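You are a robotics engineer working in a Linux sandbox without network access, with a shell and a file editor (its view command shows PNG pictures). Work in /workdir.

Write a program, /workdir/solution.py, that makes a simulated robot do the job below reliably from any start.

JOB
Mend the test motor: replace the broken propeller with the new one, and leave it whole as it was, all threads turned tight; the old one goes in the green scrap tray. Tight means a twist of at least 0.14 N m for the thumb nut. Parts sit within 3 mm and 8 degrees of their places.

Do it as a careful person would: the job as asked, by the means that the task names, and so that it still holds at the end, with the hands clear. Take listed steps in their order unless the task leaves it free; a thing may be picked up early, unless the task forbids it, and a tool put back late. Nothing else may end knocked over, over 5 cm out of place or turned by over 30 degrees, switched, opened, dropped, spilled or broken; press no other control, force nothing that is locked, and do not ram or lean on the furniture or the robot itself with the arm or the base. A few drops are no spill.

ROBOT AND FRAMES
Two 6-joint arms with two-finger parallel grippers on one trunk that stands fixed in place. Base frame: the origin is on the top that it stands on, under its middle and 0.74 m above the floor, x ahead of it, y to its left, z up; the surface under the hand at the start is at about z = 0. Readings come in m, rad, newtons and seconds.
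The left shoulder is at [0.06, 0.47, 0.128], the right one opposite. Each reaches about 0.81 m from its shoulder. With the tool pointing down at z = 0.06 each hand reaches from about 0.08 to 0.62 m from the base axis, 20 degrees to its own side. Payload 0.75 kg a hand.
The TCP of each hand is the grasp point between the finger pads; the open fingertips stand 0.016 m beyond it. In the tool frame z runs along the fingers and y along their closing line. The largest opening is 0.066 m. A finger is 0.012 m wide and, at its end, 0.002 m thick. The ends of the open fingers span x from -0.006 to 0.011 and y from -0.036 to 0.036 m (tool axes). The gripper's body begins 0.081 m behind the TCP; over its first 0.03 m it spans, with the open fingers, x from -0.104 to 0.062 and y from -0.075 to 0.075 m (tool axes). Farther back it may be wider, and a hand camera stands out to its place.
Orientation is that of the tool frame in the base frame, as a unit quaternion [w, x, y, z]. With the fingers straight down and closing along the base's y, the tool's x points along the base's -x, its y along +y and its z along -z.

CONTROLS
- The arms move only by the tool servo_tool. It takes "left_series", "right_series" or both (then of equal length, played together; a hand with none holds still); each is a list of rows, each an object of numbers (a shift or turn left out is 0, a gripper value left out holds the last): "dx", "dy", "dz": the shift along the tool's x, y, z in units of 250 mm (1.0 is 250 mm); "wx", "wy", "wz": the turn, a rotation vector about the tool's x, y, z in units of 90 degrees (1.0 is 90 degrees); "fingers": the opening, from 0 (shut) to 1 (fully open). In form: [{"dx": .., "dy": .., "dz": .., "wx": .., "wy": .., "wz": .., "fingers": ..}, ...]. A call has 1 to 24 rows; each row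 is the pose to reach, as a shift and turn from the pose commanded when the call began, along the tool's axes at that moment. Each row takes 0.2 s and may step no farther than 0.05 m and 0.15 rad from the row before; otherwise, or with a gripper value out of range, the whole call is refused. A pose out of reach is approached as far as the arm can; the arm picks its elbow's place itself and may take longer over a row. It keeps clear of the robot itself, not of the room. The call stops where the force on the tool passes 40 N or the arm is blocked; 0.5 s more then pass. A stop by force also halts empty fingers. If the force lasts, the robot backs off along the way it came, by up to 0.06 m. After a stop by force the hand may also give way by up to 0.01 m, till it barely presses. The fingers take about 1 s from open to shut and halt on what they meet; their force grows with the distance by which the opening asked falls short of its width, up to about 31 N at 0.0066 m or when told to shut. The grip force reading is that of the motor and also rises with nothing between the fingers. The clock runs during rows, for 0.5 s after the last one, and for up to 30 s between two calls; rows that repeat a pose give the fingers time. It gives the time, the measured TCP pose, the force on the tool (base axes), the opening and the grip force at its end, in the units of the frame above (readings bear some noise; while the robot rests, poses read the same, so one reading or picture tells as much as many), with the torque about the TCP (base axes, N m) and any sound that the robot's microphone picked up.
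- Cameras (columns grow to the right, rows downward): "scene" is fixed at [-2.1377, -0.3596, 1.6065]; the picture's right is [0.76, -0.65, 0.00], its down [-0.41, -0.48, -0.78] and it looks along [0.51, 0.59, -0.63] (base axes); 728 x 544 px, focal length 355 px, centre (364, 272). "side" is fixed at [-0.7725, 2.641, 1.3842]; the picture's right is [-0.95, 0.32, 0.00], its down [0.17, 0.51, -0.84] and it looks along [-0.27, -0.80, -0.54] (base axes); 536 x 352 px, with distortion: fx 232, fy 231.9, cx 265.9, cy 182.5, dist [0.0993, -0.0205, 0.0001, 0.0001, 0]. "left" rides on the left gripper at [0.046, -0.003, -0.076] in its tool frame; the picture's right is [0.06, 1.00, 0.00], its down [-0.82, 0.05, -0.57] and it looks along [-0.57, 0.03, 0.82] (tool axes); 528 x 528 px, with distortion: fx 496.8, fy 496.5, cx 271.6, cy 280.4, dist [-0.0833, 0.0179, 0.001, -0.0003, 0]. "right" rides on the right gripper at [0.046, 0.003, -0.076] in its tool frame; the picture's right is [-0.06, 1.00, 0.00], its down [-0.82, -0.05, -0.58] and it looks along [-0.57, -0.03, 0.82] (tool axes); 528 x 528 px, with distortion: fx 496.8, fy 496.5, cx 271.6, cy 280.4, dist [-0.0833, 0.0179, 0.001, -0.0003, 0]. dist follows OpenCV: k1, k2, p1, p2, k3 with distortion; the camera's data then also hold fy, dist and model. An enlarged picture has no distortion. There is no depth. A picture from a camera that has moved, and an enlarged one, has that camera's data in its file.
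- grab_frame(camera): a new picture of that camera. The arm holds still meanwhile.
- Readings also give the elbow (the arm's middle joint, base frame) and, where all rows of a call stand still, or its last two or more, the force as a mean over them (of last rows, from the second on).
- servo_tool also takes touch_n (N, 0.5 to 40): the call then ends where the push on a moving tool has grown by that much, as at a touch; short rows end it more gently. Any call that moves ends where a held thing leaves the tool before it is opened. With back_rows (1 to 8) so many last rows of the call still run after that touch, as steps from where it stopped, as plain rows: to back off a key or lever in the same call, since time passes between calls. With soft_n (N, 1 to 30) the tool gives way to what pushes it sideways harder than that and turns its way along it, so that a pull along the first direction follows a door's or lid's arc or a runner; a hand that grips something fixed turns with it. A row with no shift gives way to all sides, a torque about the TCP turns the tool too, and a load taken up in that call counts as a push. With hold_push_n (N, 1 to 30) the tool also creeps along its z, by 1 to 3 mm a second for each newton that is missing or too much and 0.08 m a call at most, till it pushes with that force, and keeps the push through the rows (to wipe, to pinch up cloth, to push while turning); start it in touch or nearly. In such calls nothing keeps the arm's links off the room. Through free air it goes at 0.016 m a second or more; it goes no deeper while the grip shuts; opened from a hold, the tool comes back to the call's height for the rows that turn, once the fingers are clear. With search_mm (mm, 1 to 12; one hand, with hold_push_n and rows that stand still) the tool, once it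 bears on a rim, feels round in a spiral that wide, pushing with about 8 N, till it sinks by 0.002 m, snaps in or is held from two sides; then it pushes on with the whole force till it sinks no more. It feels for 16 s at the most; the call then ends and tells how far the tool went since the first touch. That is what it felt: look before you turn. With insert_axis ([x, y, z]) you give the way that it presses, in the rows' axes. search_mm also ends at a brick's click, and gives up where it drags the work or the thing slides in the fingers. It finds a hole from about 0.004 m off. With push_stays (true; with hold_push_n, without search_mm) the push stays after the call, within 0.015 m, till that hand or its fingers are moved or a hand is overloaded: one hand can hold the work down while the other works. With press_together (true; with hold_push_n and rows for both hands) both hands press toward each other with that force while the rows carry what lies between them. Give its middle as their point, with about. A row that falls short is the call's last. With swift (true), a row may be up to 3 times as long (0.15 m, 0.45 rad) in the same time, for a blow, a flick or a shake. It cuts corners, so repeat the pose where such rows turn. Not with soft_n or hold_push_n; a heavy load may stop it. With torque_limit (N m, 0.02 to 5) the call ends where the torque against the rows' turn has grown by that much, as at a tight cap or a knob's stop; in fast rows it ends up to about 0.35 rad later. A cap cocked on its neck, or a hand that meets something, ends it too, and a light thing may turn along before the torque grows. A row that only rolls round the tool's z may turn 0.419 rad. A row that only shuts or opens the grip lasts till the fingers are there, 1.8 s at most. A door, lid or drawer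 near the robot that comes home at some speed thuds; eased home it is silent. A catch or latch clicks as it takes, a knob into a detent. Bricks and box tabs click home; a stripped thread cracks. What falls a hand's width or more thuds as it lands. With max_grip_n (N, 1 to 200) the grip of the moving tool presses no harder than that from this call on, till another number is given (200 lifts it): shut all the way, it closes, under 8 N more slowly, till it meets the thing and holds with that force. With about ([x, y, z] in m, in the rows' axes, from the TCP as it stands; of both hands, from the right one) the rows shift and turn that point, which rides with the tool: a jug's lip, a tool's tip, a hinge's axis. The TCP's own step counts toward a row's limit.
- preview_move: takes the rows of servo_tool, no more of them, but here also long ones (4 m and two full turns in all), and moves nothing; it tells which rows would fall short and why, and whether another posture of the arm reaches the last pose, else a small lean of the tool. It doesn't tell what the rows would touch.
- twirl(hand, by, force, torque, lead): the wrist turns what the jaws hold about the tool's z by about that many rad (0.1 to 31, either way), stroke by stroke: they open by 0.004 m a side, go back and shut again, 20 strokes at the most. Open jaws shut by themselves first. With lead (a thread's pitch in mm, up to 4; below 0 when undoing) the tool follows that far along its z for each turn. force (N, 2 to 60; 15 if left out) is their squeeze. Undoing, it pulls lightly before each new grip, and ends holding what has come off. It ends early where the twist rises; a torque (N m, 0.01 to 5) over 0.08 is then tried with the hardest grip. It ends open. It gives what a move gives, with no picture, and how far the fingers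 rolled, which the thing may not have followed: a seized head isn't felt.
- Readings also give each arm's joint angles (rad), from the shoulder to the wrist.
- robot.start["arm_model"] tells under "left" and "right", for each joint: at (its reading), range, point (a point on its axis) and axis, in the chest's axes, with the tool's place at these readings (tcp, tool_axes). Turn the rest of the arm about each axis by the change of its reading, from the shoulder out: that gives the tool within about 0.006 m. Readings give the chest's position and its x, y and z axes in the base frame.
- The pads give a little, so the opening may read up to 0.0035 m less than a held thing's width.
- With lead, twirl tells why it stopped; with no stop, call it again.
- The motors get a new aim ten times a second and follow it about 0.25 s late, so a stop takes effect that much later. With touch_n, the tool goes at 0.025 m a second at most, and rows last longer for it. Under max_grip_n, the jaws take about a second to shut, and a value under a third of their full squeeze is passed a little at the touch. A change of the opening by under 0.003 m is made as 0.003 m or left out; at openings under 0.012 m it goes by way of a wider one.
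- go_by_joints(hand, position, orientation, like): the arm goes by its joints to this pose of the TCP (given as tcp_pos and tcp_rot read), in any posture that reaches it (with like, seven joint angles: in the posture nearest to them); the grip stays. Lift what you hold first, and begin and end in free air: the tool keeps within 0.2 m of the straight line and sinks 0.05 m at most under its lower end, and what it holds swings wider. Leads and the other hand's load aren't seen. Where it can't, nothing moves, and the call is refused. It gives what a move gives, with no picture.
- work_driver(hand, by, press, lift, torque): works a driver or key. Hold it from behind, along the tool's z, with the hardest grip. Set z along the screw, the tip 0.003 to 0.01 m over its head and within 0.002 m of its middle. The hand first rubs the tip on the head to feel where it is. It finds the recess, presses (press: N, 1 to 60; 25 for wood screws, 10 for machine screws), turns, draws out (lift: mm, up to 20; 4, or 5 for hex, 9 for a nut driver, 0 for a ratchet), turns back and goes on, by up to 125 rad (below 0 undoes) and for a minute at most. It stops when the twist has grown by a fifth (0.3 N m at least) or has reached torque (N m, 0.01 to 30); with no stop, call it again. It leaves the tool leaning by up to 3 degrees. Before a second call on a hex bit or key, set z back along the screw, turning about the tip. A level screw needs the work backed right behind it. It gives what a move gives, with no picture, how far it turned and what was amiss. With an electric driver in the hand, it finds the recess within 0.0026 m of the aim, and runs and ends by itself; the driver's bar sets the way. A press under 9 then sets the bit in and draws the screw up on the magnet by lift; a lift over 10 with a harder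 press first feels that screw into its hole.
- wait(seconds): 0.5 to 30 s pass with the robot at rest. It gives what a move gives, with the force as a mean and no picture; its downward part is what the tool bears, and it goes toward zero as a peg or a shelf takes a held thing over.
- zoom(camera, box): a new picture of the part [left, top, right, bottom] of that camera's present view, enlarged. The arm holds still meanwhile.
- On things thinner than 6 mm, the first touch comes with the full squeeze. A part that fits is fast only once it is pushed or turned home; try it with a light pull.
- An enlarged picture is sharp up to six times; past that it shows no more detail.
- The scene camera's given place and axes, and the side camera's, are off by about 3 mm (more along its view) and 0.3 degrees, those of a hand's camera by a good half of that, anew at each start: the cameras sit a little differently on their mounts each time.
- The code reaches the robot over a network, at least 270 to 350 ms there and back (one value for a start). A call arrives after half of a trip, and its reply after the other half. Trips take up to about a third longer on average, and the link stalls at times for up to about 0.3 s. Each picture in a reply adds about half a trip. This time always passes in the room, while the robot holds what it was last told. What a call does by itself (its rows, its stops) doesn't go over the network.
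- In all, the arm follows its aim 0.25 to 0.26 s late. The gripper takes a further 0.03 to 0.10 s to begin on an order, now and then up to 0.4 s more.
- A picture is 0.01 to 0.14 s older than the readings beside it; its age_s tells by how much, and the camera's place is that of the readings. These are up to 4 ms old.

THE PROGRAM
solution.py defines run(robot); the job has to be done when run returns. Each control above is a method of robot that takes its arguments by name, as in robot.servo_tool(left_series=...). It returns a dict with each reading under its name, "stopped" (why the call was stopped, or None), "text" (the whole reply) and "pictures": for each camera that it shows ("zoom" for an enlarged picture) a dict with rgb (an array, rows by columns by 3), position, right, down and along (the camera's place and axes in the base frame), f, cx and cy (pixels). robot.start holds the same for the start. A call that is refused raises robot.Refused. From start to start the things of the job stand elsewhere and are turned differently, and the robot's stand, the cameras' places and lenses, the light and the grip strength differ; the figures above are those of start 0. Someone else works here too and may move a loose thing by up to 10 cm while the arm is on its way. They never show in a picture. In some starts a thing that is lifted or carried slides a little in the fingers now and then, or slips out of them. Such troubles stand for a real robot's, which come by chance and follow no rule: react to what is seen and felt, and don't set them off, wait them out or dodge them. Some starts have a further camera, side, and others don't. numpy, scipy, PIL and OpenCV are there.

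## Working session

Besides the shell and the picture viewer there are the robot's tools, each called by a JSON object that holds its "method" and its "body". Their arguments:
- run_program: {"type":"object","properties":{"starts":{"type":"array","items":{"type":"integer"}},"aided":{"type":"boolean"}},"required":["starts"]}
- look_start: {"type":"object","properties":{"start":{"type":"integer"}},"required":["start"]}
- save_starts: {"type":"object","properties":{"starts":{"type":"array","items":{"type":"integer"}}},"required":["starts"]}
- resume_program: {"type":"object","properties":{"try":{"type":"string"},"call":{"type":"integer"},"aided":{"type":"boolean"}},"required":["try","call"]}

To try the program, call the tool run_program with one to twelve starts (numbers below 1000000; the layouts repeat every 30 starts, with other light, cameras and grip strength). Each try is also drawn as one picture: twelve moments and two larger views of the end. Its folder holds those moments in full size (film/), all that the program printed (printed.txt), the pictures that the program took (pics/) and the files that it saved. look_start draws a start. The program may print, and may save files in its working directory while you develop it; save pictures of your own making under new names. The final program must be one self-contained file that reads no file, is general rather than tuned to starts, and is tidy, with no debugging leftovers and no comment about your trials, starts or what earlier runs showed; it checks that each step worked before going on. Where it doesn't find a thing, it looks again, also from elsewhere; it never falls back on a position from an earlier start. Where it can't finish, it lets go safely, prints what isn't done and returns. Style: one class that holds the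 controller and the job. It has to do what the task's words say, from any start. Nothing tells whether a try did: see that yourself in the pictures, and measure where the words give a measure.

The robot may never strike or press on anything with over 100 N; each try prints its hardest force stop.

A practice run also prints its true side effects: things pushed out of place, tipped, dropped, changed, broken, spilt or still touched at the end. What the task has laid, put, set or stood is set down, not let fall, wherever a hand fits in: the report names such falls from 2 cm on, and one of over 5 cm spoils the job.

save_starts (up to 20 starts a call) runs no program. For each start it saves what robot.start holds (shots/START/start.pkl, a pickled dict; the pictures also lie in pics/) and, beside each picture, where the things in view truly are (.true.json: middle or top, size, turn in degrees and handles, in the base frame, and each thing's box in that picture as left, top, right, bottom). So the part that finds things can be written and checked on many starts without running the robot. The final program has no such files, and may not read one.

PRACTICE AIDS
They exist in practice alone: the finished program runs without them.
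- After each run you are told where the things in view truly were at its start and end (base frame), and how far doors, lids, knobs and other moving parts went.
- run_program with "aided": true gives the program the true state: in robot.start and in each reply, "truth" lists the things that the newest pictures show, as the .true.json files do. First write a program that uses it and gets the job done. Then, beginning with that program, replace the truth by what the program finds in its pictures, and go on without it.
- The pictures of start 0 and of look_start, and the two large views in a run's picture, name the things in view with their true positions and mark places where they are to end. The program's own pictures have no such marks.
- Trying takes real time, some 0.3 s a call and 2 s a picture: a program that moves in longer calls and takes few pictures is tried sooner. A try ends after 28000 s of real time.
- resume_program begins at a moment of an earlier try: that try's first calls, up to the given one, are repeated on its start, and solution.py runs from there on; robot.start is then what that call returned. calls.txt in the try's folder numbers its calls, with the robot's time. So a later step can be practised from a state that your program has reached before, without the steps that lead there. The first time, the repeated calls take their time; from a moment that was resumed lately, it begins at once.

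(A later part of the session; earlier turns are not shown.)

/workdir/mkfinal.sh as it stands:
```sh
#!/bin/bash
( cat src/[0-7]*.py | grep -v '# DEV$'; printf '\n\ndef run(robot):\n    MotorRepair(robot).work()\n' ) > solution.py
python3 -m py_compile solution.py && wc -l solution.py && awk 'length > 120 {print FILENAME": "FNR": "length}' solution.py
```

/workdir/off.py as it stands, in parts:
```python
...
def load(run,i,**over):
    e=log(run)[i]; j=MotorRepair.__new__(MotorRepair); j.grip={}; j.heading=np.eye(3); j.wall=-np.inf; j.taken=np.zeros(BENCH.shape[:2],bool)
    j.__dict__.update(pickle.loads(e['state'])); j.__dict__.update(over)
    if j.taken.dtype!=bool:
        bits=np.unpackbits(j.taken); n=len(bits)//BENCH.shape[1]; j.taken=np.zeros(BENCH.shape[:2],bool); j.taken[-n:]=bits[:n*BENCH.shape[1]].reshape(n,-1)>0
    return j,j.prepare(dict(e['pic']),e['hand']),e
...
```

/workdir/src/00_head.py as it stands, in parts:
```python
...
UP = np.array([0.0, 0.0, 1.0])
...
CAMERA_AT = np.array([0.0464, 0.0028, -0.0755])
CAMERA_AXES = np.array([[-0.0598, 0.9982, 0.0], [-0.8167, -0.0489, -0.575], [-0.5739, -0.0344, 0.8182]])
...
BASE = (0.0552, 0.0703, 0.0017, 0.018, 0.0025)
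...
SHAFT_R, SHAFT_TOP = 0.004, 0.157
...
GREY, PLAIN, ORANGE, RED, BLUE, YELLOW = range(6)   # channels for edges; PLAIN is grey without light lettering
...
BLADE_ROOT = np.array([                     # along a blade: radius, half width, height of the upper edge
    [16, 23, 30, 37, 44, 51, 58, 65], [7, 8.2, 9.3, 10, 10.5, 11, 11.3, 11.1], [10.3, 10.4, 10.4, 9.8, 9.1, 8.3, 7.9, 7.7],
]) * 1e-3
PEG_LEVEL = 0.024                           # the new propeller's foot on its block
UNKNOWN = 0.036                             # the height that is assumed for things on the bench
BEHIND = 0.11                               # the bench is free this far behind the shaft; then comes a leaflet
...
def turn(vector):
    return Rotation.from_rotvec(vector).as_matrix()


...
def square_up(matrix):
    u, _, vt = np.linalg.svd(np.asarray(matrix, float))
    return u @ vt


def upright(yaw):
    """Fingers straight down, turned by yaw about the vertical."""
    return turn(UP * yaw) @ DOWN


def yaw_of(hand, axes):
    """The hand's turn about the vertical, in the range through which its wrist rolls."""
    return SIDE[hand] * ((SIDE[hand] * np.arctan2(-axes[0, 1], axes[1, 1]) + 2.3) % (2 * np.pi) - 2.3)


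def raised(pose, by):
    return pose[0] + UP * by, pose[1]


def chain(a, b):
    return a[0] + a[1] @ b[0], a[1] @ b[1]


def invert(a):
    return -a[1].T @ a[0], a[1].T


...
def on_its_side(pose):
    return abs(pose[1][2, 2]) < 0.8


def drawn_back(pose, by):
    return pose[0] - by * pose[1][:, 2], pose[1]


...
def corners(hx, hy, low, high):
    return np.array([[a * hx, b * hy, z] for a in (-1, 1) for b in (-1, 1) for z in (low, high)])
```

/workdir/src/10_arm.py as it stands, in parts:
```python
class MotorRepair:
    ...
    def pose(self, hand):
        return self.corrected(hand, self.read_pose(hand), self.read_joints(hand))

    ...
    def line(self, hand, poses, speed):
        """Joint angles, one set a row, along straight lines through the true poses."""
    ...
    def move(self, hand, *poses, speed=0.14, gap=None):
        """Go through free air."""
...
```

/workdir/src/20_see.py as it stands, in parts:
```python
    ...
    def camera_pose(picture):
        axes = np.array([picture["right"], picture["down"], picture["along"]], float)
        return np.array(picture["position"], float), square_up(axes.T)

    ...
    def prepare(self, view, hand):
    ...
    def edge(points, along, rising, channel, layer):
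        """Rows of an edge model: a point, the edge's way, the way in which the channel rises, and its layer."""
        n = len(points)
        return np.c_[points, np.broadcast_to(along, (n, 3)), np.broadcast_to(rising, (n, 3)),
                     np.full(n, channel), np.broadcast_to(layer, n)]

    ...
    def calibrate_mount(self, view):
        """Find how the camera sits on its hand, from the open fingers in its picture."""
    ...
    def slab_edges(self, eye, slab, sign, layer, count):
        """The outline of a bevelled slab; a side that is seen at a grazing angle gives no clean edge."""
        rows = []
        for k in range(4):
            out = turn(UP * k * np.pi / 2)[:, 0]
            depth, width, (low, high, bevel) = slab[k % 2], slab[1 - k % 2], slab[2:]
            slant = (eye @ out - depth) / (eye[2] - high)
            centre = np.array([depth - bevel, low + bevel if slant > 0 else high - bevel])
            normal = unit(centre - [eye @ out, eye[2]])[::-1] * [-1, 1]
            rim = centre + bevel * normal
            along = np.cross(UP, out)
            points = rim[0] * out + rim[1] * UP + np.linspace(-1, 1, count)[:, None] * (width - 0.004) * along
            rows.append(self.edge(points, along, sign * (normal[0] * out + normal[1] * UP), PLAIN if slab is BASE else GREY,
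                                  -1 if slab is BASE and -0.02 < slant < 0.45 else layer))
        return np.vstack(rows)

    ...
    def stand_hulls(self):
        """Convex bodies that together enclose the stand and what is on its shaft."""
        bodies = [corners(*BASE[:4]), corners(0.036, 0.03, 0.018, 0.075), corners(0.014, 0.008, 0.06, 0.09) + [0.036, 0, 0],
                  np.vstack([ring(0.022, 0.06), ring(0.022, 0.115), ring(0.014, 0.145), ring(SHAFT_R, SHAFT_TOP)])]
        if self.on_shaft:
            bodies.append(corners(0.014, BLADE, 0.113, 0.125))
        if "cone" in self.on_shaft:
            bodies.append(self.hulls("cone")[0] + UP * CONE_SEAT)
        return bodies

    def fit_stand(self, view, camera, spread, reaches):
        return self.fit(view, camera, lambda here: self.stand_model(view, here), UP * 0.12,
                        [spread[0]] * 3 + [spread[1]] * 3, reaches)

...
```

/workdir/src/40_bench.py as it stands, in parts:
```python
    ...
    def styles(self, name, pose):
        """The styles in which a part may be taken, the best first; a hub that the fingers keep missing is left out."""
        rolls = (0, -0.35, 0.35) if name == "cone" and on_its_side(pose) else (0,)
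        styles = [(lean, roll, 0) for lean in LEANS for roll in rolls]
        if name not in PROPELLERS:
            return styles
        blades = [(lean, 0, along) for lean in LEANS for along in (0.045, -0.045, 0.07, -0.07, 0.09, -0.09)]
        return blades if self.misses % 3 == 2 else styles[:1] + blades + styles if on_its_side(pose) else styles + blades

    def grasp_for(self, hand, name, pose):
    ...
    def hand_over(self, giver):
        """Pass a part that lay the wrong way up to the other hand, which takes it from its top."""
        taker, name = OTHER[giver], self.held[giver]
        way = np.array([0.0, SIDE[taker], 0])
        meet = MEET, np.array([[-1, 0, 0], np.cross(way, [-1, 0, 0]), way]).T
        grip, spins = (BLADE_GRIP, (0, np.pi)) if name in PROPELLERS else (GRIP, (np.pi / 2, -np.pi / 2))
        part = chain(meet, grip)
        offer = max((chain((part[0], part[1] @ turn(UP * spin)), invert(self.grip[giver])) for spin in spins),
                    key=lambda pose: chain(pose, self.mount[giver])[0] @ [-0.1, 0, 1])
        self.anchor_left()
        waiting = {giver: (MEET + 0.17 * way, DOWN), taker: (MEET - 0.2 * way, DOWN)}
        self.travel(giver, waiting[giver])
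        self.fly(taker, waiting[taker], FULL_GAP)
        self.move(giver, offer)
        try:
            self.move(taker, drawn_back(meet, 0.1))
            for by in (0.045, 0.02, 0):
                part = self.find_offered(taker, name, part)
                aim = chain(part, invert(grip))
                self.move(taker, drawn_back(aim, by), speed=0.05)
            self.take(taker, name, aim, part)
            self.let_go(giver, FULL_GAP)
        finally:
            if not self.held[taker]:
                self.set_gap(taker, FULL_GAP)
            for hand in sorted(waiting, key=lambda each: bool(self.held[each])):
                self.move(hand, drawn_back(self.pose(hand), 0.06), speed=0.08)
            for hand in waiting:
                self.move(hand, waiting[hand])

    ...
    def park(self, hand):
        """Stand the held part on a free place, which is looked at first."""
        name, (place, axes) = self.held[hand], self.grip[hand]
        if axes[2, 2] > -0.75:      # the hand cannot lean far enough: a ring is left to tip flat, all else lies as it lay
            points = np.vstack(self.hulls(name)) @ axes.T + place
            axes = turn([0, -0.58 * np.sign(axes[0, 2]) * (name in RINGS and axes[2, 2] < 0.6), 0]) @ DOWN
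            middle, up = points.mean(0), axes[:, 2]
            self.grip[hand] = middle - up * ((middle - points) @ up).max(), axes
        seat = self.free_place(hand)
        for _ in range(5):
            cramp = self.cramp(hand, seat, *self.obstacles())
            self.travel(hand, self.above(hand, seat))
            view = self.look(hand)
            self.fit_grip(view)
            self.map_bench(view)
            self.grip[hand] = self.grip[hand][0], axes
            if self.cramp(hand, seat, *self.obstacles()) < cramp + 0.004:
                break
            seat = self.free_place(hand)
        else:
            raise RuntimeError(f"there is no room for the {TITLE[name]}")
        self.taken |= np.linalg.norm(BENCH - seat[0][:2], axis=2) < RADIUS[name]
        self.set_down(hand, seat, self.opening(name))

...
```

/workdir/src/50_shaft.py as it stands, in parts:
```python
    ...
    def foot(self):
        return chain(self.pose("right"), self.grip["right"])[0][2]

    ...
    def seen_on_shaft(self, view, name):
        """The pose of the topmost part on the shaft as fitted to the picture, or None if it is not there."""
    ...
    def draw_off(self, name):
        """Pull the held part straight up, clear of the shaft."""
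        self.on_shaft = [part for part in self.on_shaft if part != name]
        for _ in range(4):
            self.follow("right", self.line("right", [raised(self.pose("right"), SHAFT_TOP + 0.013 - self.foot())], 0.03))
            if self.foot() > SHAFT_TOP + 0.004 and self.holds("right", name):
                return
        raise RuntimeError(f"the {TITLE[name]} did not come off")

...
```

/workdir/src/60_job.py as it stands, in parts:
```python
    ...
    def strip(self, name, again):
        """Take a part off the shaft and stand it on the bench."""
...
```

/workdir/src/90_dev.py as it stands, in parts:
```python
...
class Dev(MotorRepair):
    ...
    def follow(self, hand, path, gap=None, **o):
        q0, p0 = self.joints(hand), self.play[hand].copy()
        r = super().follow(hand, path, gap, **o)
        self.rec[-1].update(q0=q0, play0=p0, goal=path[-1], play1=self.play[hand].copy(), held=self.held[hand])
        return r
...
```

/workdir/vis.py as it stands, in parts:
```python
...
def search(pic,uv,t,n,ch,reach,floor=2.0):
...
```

View /workdir/v/a.png

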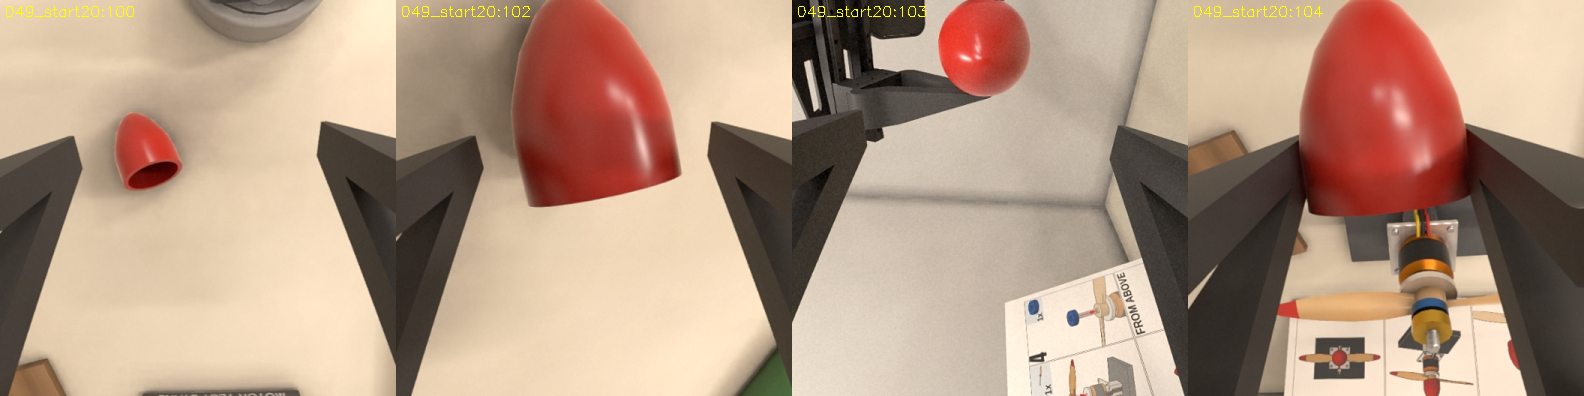

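```bash
cd /workdir; cat > /tmp/ed.py <<'E'
import sys; sys.path.insert(0,'/workdir'); from sub import sub
sub('40_bench.py','self.move(taker, drawn_back(meet, 0.1))','self.move(taker, drawn_back(meet, 0.08))')
sub('00_head.py','''    [16, 23, 30, 37, 44, 51, 58, 65], [7, 8.2, 9.3, 10, 10.5, 11, 11.3, 11.1], [10.3, 10.4, 10.4, 9.8, 9.1, 8.3, 7.9, 7.7],
''','''    [16, 23, 30, 37, 44, 51, 58, 65],
    [7, 8.2, 9.3, 10, 10.5, 11, 11.3, 11.1],
    [10.3, 10.4, 10.4, 9.8, 9.1, 8.3, 7.9, 7.7],
''')
sub('20_see.py','''            rows.append(self.edge(points, along, sign * (normal[0] * out + normal[1] * UP), PLAIN if slab is BASE else GREY,
                                  -1 if slab is BASE and -0.02 < slant < 0.45 else layer))
''','''            channel, grazing = (PLAIN, -0.02 < slant < 0.45) if slab is BASE else (GREY, False)
            rising = sign * (normal[0] * out + normal[1] * UP)
            rows.append(self.edge(points, along, rising, channel, -1 if grazing else layer))
''')
sub('20_see.py','''        bodies = [corners(*BASE[:4]), corners(0.036, 0.03, 0.018, 0.075), corners(0.014, 0.008, 0.06, 0.09) + [0.036, 0, 0],
''','''        bodies = [corners(*BASE[:4]), corners(0.036, 0.03, 0.018, 0.075),
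                  corners(0.014, 0.008, 0.06, 0.09) + [0.036, 0, 0],
''')
sub('40_bench.py','''        return blades if self.misses % 3 == 2 else styles[:1] + blades + styles if on_its_side(pose) else styles + blades
''','''        if self.misses % 3 == 2:
            return blades
        return styles[:1] + blades + styles if on_its_side(pose) else styles + blades
''')
sub('40_bench.py','''        if axes[2, 2] > -0.75:      # the hand cannot lean far enough: a ring is left to tip flat, all else lies as it lay
''','''        if axes[2, 2] > -0.75:      # too far for the hand to lean: a ring is left to tip flat, the rest lies as it lay
''')
sub('50_shaft.py','''            self.follow("right", self.line("right", [raised(self.pose("right"), SHAFT_TOP + 0.013 - self.foot())], 0.03))
''','''            clear = raised(self.pose("right"), SHAFT_TOP + 0.013 - self.foot())
            self.follow("right", self.line("right", [clear], 0.03))
''')
E
python3 /tmp/ed.py; ./mkfinal.sh
```

```text
1645 solution.py
```

{"method": "run_program", "body": {"starts": [55]}}

```text
start 55: the program ran to its end; ended at 616 s after 276 calls; force stops 0; side effects: none; picture: runs/050_start55/film.png
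truly, at the start (base frame, m): new propeller middle [0.33, -0.19, 0.03], turned -10.0 degrees; spinner cone middle [0.39, -0.04, 0.154], turned -90.0 degrees; broken propeller middle [0.39, -0.033, 0.119], turned -90.0 degrees; scrap top [0.35, 0.19, 0.004], turned -90.0 degrees; peg block middle [0.33, -0.19, 0.016], turned -10.0 degrees; green scrap tray middle [0.35, 0.19, 0.018], turned -90.0 degrees; motor test stand middle [0.39, -0.04, 0.079], turned -90.0 degrees; receiver pack middle [0.32, 0.36, 0.015], turned -86.0 degrees; leaflet middle [0.625, -0.007, 0.133], turned -87.0 degrees; radio receiver middle [0.44, 0.36, 0.01], turned -93.0 degrees
truly, at the end (base frame, m): new propeller middle [0.39, -0.04, 0.119], turned -155.0 degrees; spinner cone middle [0.39, -0.04, 0.154], turned -87.0 degrees; broken propeller middle [0.343, 0.192, 0.01], turned -1.0 degrees; scrap top [0.35, 0.19, 0.004], turned -90.0 degrees; peg block middle [0.329, -0.191, 0.016], turned -10.0 degrees; receiver pack middle [0.32, 0.36, 0.015], turned -86.0 degrees; clamp bar middle [0.26, 0.49, 0.022], turned -90.0 degrees; green scrap tray middle [0.35, 0.19, 0.018], turned -90.0 degrees; motor test stand middle [0.39, -0.04, 0.079], turned -90.0 degrees; radio receiver middle [0.44, 0.36, 0.01], turned -93.0 degrees; small parts board middle [0.26, 0.572, 0.012], turned -90.0 degrees; radio bay middle [0.42, 0.57, 0.041], turned -90.0 degrees
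The motor is mended.
```

View /workdir/runs/050_start55/film.png

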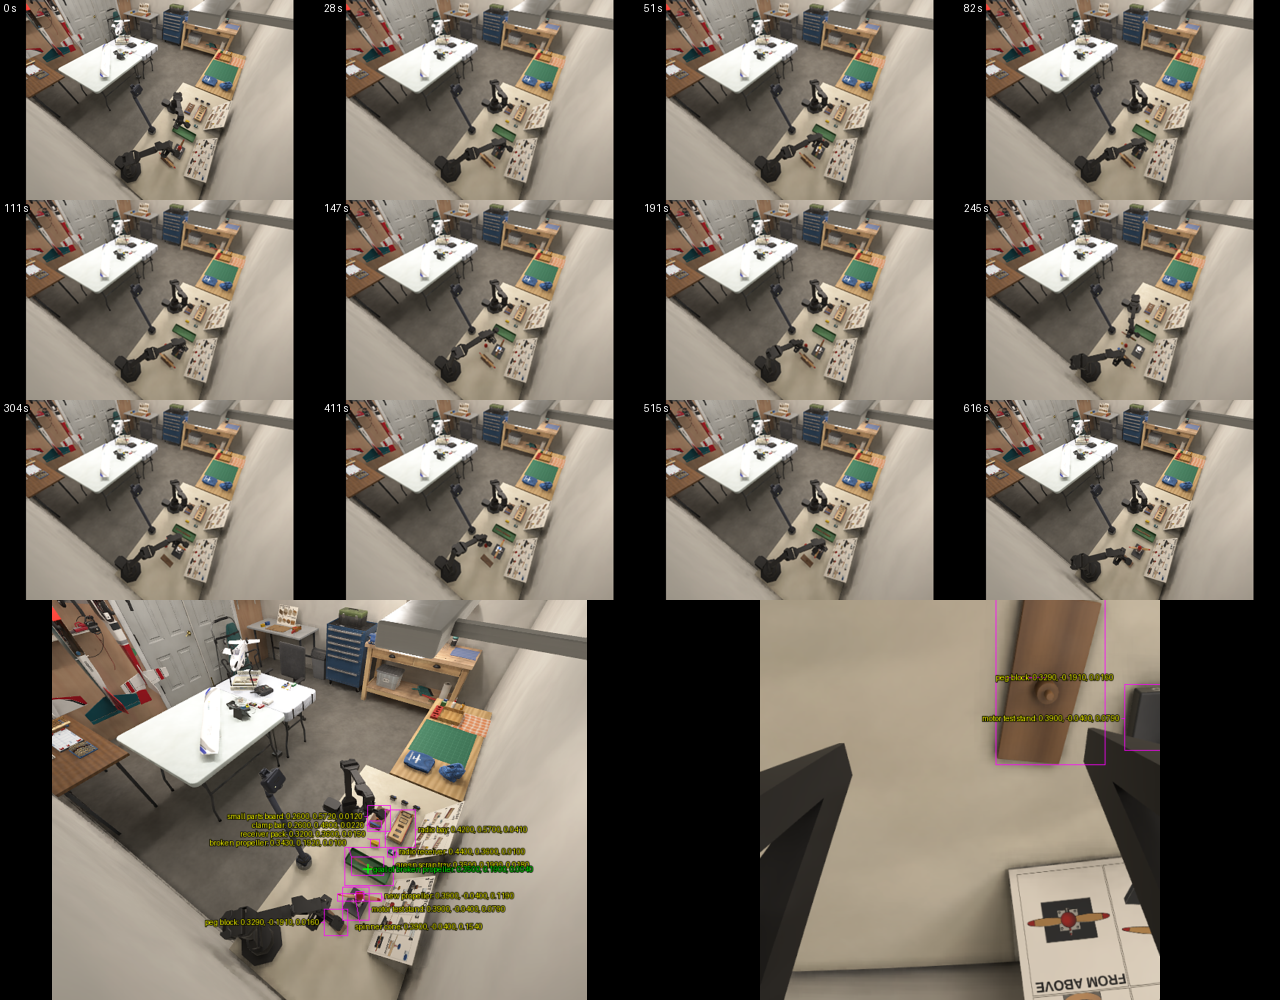

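```bash
cd /workdir; ls runs/050_start55 runs/050_start55/film; ls runs/050_start55/pics | tail -8; grep -h "TRUTH new prop" runs/048_start2[34]/trace.txt | tail -12
```

```text
runs/050_start55:
calls.txt
film
film.png
pics
printed.txt
solution.py

runs/050_start55/film:
00_0s.png
01_28s.png
02_51s.png
03_82s.png
04_111s.png
05_147s.png
06_191s.png
07_245s.png
08_304s.png
09_411s.png
10_515s.png
11_616s.png
304_right.json
304_right.png
306_right.json
306_right.png
311_right.json
311_right.png
318_right.json
318_right.png
   TRUTH new propeller [0.39, -0.04, 0.119] yaw -91.0 tilt 0 [0.113, 0.125]
   TRUTH new propeller [0.39, -0.04, 0.119] yaw -91.0 tilt 0 [0.113, 0.125]
   TRUTH new propeller [0.39, -0.04, 0.119] yaw -91.0 tilt 0 [0.113, 0.125]
   TRUTH new propeller [0.39, -0.04, 0.119] yaw -91.0 tilt 0 [0.113, 0.125]
   TRUTH new propeller [0.341, -0.041, 0.184] yaw -1.0 tilt 2 [0.175, 0.193]
   TRUTH new propeller [0.394, -0.038, 0.169] yaw -91.0 tilt 1 [0.162, 0.177]
   TRUTH new propeller [0.391, -0.041, 0.119] yaw -90.0 tilt 0 [0.113, 0.125]
   TRUTH new propeller [0.391, -0.041, 0.119] yaw -91.0 tilt 0 [0.113, 0.125]
   TRUTH new propeller [0.391, -0.041, 0.119] yaw -91.0 tilt 0 [0.113, 0.125]
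   TRUTH new propeller [0.391, -0.041, 0.119] yaw -91.0 tilt 0 [0.113, 0.125]
   TRUTH new propeller [0.391, -0.041, 0.119] yaw -91.0 tilt 0 [0.113, 0.125]
   TRUTH new propeller [0.391, -0.041, 0.119] yaw -91.0 tilt 0 [0.113, 0.125]
```

```bash
cd /workdir; ls runs/050_start55/pics/*.png | sed 's/.*\///' | tr '\n' ' '; echo; head -5 runs/050_start55/calls.txt | cut -c1-200; cat > pp.py <<'E'
import sys,glob,cv2,numpy as np
run=glob.glob(f'/workdir/runs/{sys.argv[1]}*')[0]; cols=int(sys.argv[2]); fs=sorted(glob.glob(run+'/pics/*.png'))
sel=sys.argv[3:]
if len(sel)==1 and ':' in sel[0]:
    fs=eval('fs[%s]'%sel[0])
else: fs=[f for s in sel for f in fs if f.split('/')[-1].startswith(s)]
ims=[]
for f in fs:
    im=cv2.imread(f); im=cv2.resize((255*(im/np.percentile(im,99)).clip(0,1)**.8).astype(np.uint8),(1500//cols,1500//cols),interpolation=cv2.INTER_AREA)
    cv2.putText(im,f.split('/')[-1][:-4],(4,16),0,0.5,(0,255,255),1); ims.append(im)
while len(ims)%cols: ims.append(ims[0]*0)
cv2.imwrite('/workdir/v/a.png',np.vstack([np.hstack(ims[i:i+cols]) for i in range(0,len(ims),cols)]))
E
python3 pp.py 050 6 -24:
```

```text
000_left.png 000_right.png 000_scene.png 000_side.png 004_right.png 006_right.png 009_right.png 011_right.png 014_right.png 016_right.png 018_right.png 025_right.png 035_right.png 037_right.png 039_right.png 043_right.png 047_right.png 054_right.png 061_right.png 065_right.png 071_right.png 076_right.png 080_right.png 089_right.png 091_right.png 100_right.png 102_right.png 104_right.png 110_right.png 118_right.png 121_right.png 123_right.png 129_right.png 138_left.png 140_left.png 142_left.png 145_left.png 151_left.png 153_left.png 161_left.png 163_left.png 167_right.png 169_right.png 171_right.png 177_right.png 179_right.png 193_right.png 196_right.png 198_right.png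 200_right.png 207_right.png 209_right.png 224_right.png 226_right.png 228_right.png 231_right.png 236_right.png 238_right.png 244_right.png 249_right.png 255_right.png 259_right.png 264_right.png 267_right.png 273_right.png 276_right.png 279_right.png 284_right.png 290_right.png 292_right.png 294_right.png 296_right.png 304_right.png 306_right.png 311_right.png 318_right.png 
1 3.2 s servo_tool
2 5.6 s servo_tool
3 6.1 s grab_frame
4 10.0 s servo_tool
5 10.4 s grab_frame
```

View /workdir/v/a.png

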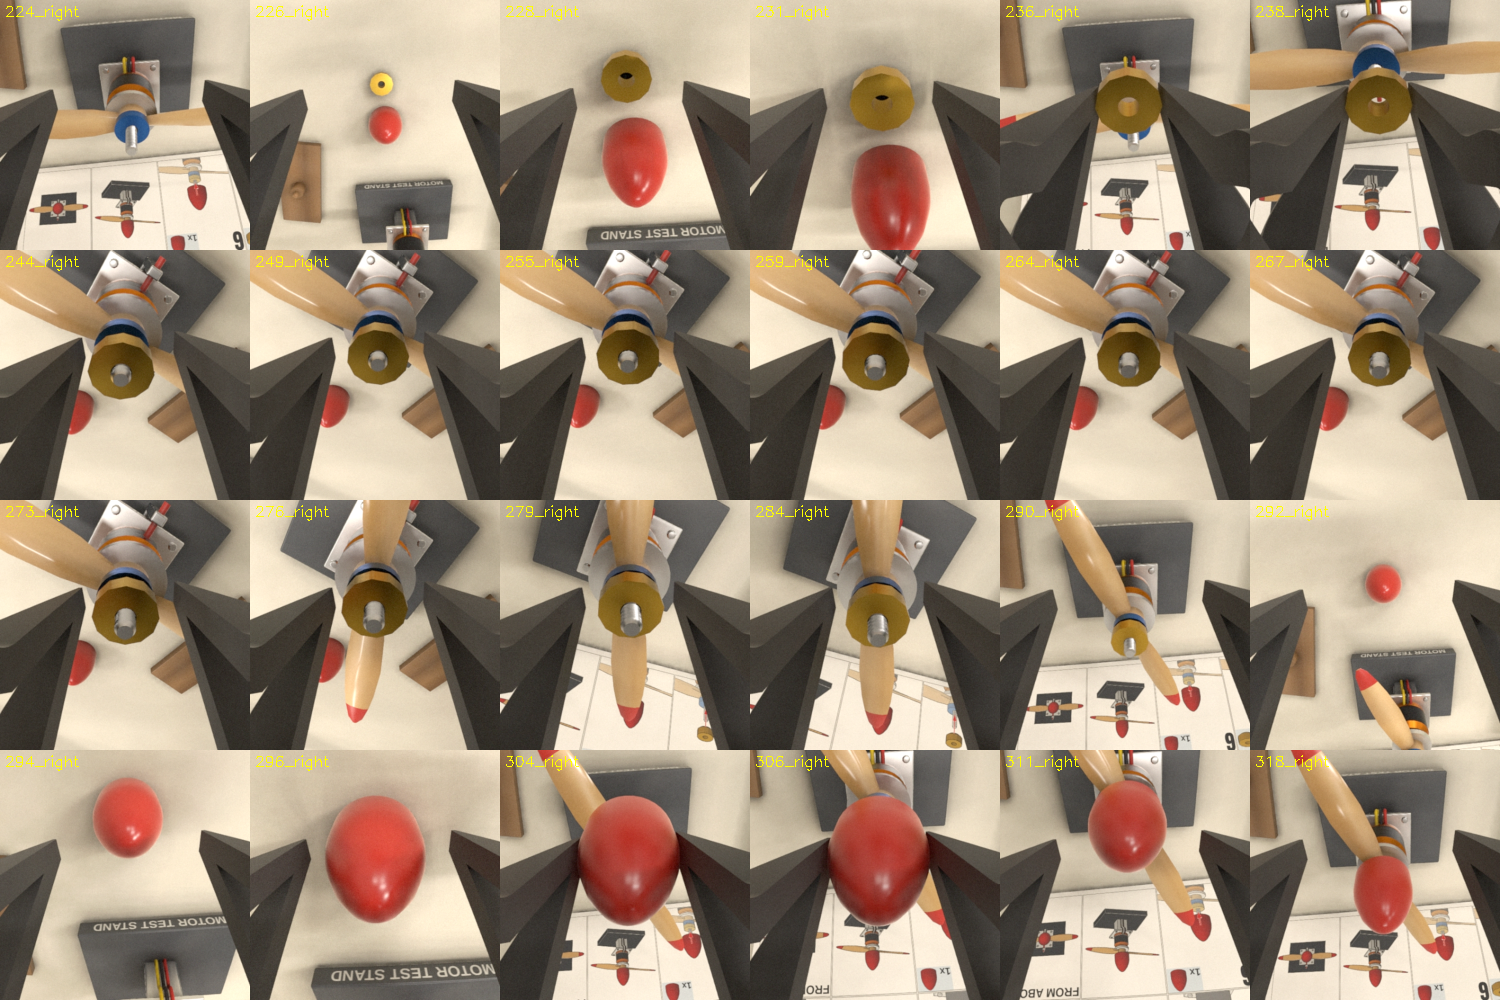

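```bash
cd /workdir; sed -n 205,252p runs/050_start55/calls.txt | awk '{printf "%s:%s:%s ", $1,$2,substr($4,1,1)}'; echo; python3 pp.py 050 3 264 267 273 276 279 284; grep -n -A26 "look 6[0-9]$" runs/048_start24/trace.txt | grep -E "torque_limit|TRUTH (thumb|washer|new)" | cut -c1-230 | sort -u -t- -k1,1n | tail -24
```

```text
205:437.3:g 206:438.9:s 207:440.2:s 208:446.6:s 209:450.8:s 210:451.2:g 211:452.7:s 212:454.0:s 213:461.6:s 214:465.6:s 215:466.1:g 216:467.6:s 217:475.7:s 218:479.8:s 219:480.2:g 220:481.8:s 221:489.1:s 222:493.2:s 223:493.6:g 224:501.8:s 225:505.9:s 226:506.3:g 227:507.8:s 228:509.0:s 229:514.9:s 230:519.0:s 231:519.4:g 232:527.9:s 233:532.2:s 234:532.6:g 235:539.6:s 236:541.5:s 237:542.0:g 238:543.5:s 239:547.5:s 240:549.1:s 241:549.5:g 242:551.1:s 243:553.0:s 244:554.7:s 245:556.8:s 246:559.1:s 247:559.5:g 248:563.0:s 249:563.5:g 250:567.4:s 251:567.8:g 252:571.6:s 
351-   TRUTH new propeller [0.391, -0.041, 0.119] yaw -91.0 tilt 0 [0.113, 0.125]
353-   TRUTH thumb nut [0.391, -0.041, 0.138] yaw 40.0 tilt 0 [0.132, 0.144]
354-#222 [504] servo r16 {'max_grip_n': 200, 'torque_limit': 0.2} p=[ -1.8  -0.1 151. ] r=[-0.6 -0.4 23. ] F=[-1.7, -1.4, -0.2] q=[ 897  704  756   42 1688] Tz=-0.19 gap=25.5 gf=33.2 j7=0.524 stopped in row 3 (right hand): the tor
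359-   TRUTH new propeller [0.391, -0.041, 0.119] yaw -91.0 tilt 0 [0.113, 0.125]
361-   TRUTH thumb nut [0.391, -0.041, 0.138] yaw 37.0 tilt 0 [0.132, 0.144]
362-#225 [508] servo r16 {'max_grip_n': 200, 'torque_limit': 0.2} p=[ -2.4  -0.2 151.4] r=[-0.7 -0.4 22. ] F=[-2.0, -2.2, 1.1] q=[ 898  702  759   42 1688] Tz=-0.09 gap=25.5 gf=32.8 j7=0.539 stopped in row 4 (right hand): the torq
370-   TRUTH new propeller [0.391, -0.041, 0.119] yaw -91.0 tilt 0 [0.113, 0.125]
372-   TRUTH thumb nut [0.391, -0.041, 0.138] yaw 33.0 tilt 0 [0.132, 0.144]
420-   TRUTH new propeller [0.391, -0.041, 0.119] yaw -91.0 tilt 0 [0.113, 0.125]
```

View /workdir/v/a.png

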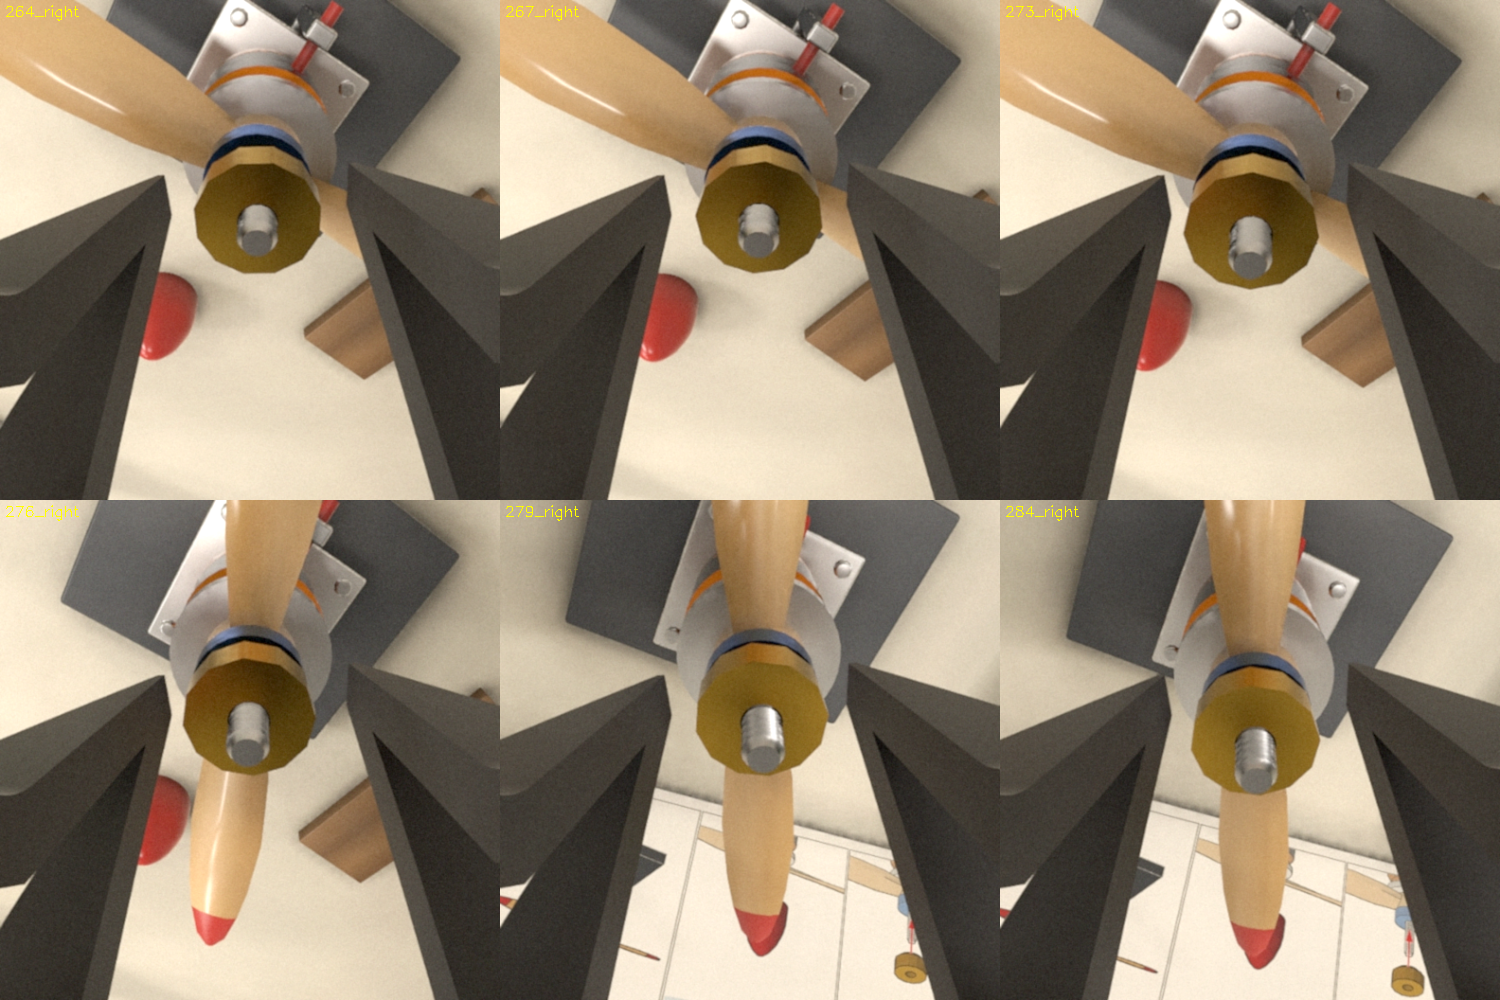

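```bash
cd /workdir; cat runs/050_start55/pics/273_right.json | head -c 900; echo; cat > x34.py <<'E'
from off import *
import json,io,contextlib
j,v,e=load('048_start24',60)
def pic(n,run='050_start55'):
    d=json.load(open(f'/workdir/runs/{run}/pics/{n}_right.json')); d['rgb']=cv2.imread(f'/workdir/runs/{run}/pics/{n}_right.png')[:,:,::-1].copy(); return d
j.held['right']=None; j.now['right_finger_gap']=0.066
j.mount['right']=(CAMERA_AT,square_up(CAMERA_AXES.T))
v=j.prepare(pic('224'),'right'); j.calibrate_mount(v)
j.on_shaft=['new','washer','nut']; j.now['right_finger_gap']=0.04
ims=[]
for n in ('244','249','255','259','264','267','273','276','279','284'):
    v=j.prepare(pic(n),'right'); cam=j.camera_pose(v); tool=chain(cam,invert(j.mount['right']))
    best=None
    for dz in (-.004,0,.004):
      for tx in (-.04,0,.04):
        for ty in (-.04,0,.04):
            g=chain((np.array([0,0,.155+dz]),turn([tx,ty,0])@upright(yaw_of('right',tool[1]))),j.mount['right'])
            f=j.fit_stand(v,g,(0.005,0.05),(24,16,10,6,4,2.5))
            if best is None or f[1]>best[1]: best=f
    t=chain(best[0],invert(j.mount['right']))
    j.stand=np.zeros(3); j.heading=np.eye(3); v['pose']=best[0]
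    with contextlib.redirect_stdout(io.StringIO()): nut=j.seen_on_shaft(v,'nut')
    print(n,best[1:],t[0]*1000,'read z',round(tool[0][2]*1000,1),'tip',round(t[0][2]*1000-16,1),np.degrees(t[1][:2,2]),'nut',nut and round(nut[0][2]*1000,1))
E
python3 x34.py
```

```text
{"position": [0.427, -0.016, 0.2245], "right": [0.4849, -0.8746, 0.0001], "down": [-0.7387, -0.4096, 0.5354], "along": [-0.4681, -0.2597, -0.8446], "f": 496.8, "cx": 271.6, "cy": 280.4, "fy": 496.5, "dist": [-0.0833, 0.0179, 0.001, -0.0003, 0], "model": "radial", "age_s": 0.078}
   mount right 72 [ 49.05   2.36 -77.43]
244 (84, 89) [  3.52  -1.89 154.94] read z 150.3 tip 138.9 [0.54 0.82] nut 140.7
249 (78, 88) [  1.21  -0.39 164.65] read z 159.6 tip 148.7 [0.14 1.8 ] nut 140.7
255 (74, 84) [ -0.04  -1.03 160.99] read z 156.1 tip 145.0 [-0.22  1.45] nut 139.6
259 (71, 79) [ -0.9   -2.41 153.11] read z 148.6 tip 137.1 [-0.45  0.54] nut 138.4
264 (72, 82) [  0.01  -0.43 157.42] read z 152.9 tip 141.4 [0.04 1.12] nut 137.5
267 (73, 83) [  0.27   0.01 157.72] read z 152.8 tip 141.7 [0.11 1.29] nut 136.5
273 (77, 84) [  0.44  -1.6  149.55] read z 144.9 tip 133.6 [0.31 0.8 ] nut 135.4
276 (50, 81) [ -0.61  -2.84 151.28] read z 146.5 tip 135.3 [0.16 0.57] nut 134.4
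279 (47, 72) [  1.88   0.07 149.51] read z 145.9 tip 133.5 [0.58 1.6 ] nut 132.4
284 (61, 88) [ -3.33  -0.67 149.93] read z 145.7 tip 133.9 [-0.47  0.88] nut 132.8
```

```bash
cd /workdir; cat > x35.py <<'E'
import re,glob,sys,numpy as np
for f in sorted(glob.glob('/workdir/runs/04[789]*/trace.txt')):
    out=[]
    for l in open(f):
        m=re.match(r"#(\d+) \[\d+\] servo r(\d+) (\{.*?\})? ?p=\[(.*?)\].*F=\[(.*?)\].*gap=([\d.]+).*j7=(\S+)",l)
        if not m:
            t=re.search(r'TRUTH thumb nut .*\[([\d.]+), [\d.]+\]$',l.strip())
            if t and out and float(t[1])<0.145: out.append(f'({float(t[1])*1000:.0f})')
            continue
        p=np.array(m[4].split(),float); j7=float(m[7]); gap=float(m[6])
        if np.hypot(*p[:2])<8 and p[2]<172 and (abs(j7)>2.5 or m[3] and 'torque' in m[3]) :
            k='S' if gap<30 else ('b' if int(m[2])>5 else 's')
            out.append(f'{k}{p[2]:.0f}'+('|' if k=='S' else ''))
    print(f.split('/')[-2],' '.join(out))
E
python3 x35.py
```

```text
047_start15 
048_start23 b154 s151 S152| b156 s154 s154 S155| b154 s155 S156| b158 s155 s154 S154| b152 s153 s158 S158| b160 s153 s161 s157 S157| b154 s160 S162| b159 s160 S162| S172| b155 s157 (140) S162| b162 s155 s163 s157 (140) S156| b155 (139) S155| b154 (138) S153| b153 s154 (137) S153| b153 (135) S152| b153 s153 (134) S152| b150 s151 (133) S150| (132) S151| (132) S150| (132)
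048_start24 b152 S155| b156 s156 s148 s154 S156| b157 s150 s159 s153 S154| b153 S154| b155 S156| b159 S160| b158 S161| b160 S161| S169| b158 s155 s163 s161 (140) S158| b157 (139) S156| b157 (138) S154| b152 s160 s155 (137) S154| b154 (136) S153| b153 (135) S153| b153 (133) S153| (132) S151| (132) S151| (132)
049_start18 b153 s153 S154| b155 s157 s154 s154 S156| b156 S158| b158 s158 s158 s153 S152| b154 S156| b154 s161 s158 S158| b157 S158| b156 S158| S165| b147 s132 s132 S156| S130| s130 b157 s158 (140) S156| b158 s156 s156 s161 (139) S160| b163 s155 (138) S153| b153 s158 (137) S158| b157 (136) S157| b156 (135) S156| b156 s155 (134) S155| b155 s144 s155 s152 s148 s155 s149 s154 (133) S154| (132) S154| (132) S155| (132)
049_start19 b154 s154 S154| b155 S157| b159 s156 S156| b156 S156| b157 S159| b159 s160 S161| b162 s161 s153 s156 S157| b154 s158 S162| S169| (0) (0) b160 s155 s163 s162 (140) S158| b155 s159 (139) S159| b164 s158 (138) S156| b156 s155 (137) S154| b154 (135) S154| b156 (134) S154| b152 (133) S152| (132) S151| (132) S150| (132) (132)
049_start20 b152 S154| b155 s156 s153 S154| b155 S156| b156 S157| b156 S158| b162 s155 S156| b157 S158| b158 S160| S171| b157 s158 s158 (140) S158| b160 s160 s160 (139) S159| b156 (138) S154| b153 s152 s157 (137) S155| b155 (135) S154| b154 (134) S153| b155 (133) S155| (132) S153| (132) S150| (132) (132)
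049_start21 b151 S152| b157 s157 s152 S153| b151 S152| b153 S154| b153 S154| b153 s158 S160| b163 s154 s160 S167| b167 s158 S158| S168| b162 (140) S159| b160 (139) S159| b160 s160 s161 s154 s160 (138) S159| b160 s152 s160 s156 (137) S155| b156 (135) S155| b155 (134) S154| b153 (133) S150| (132) S151| (132) S151| (132)
```

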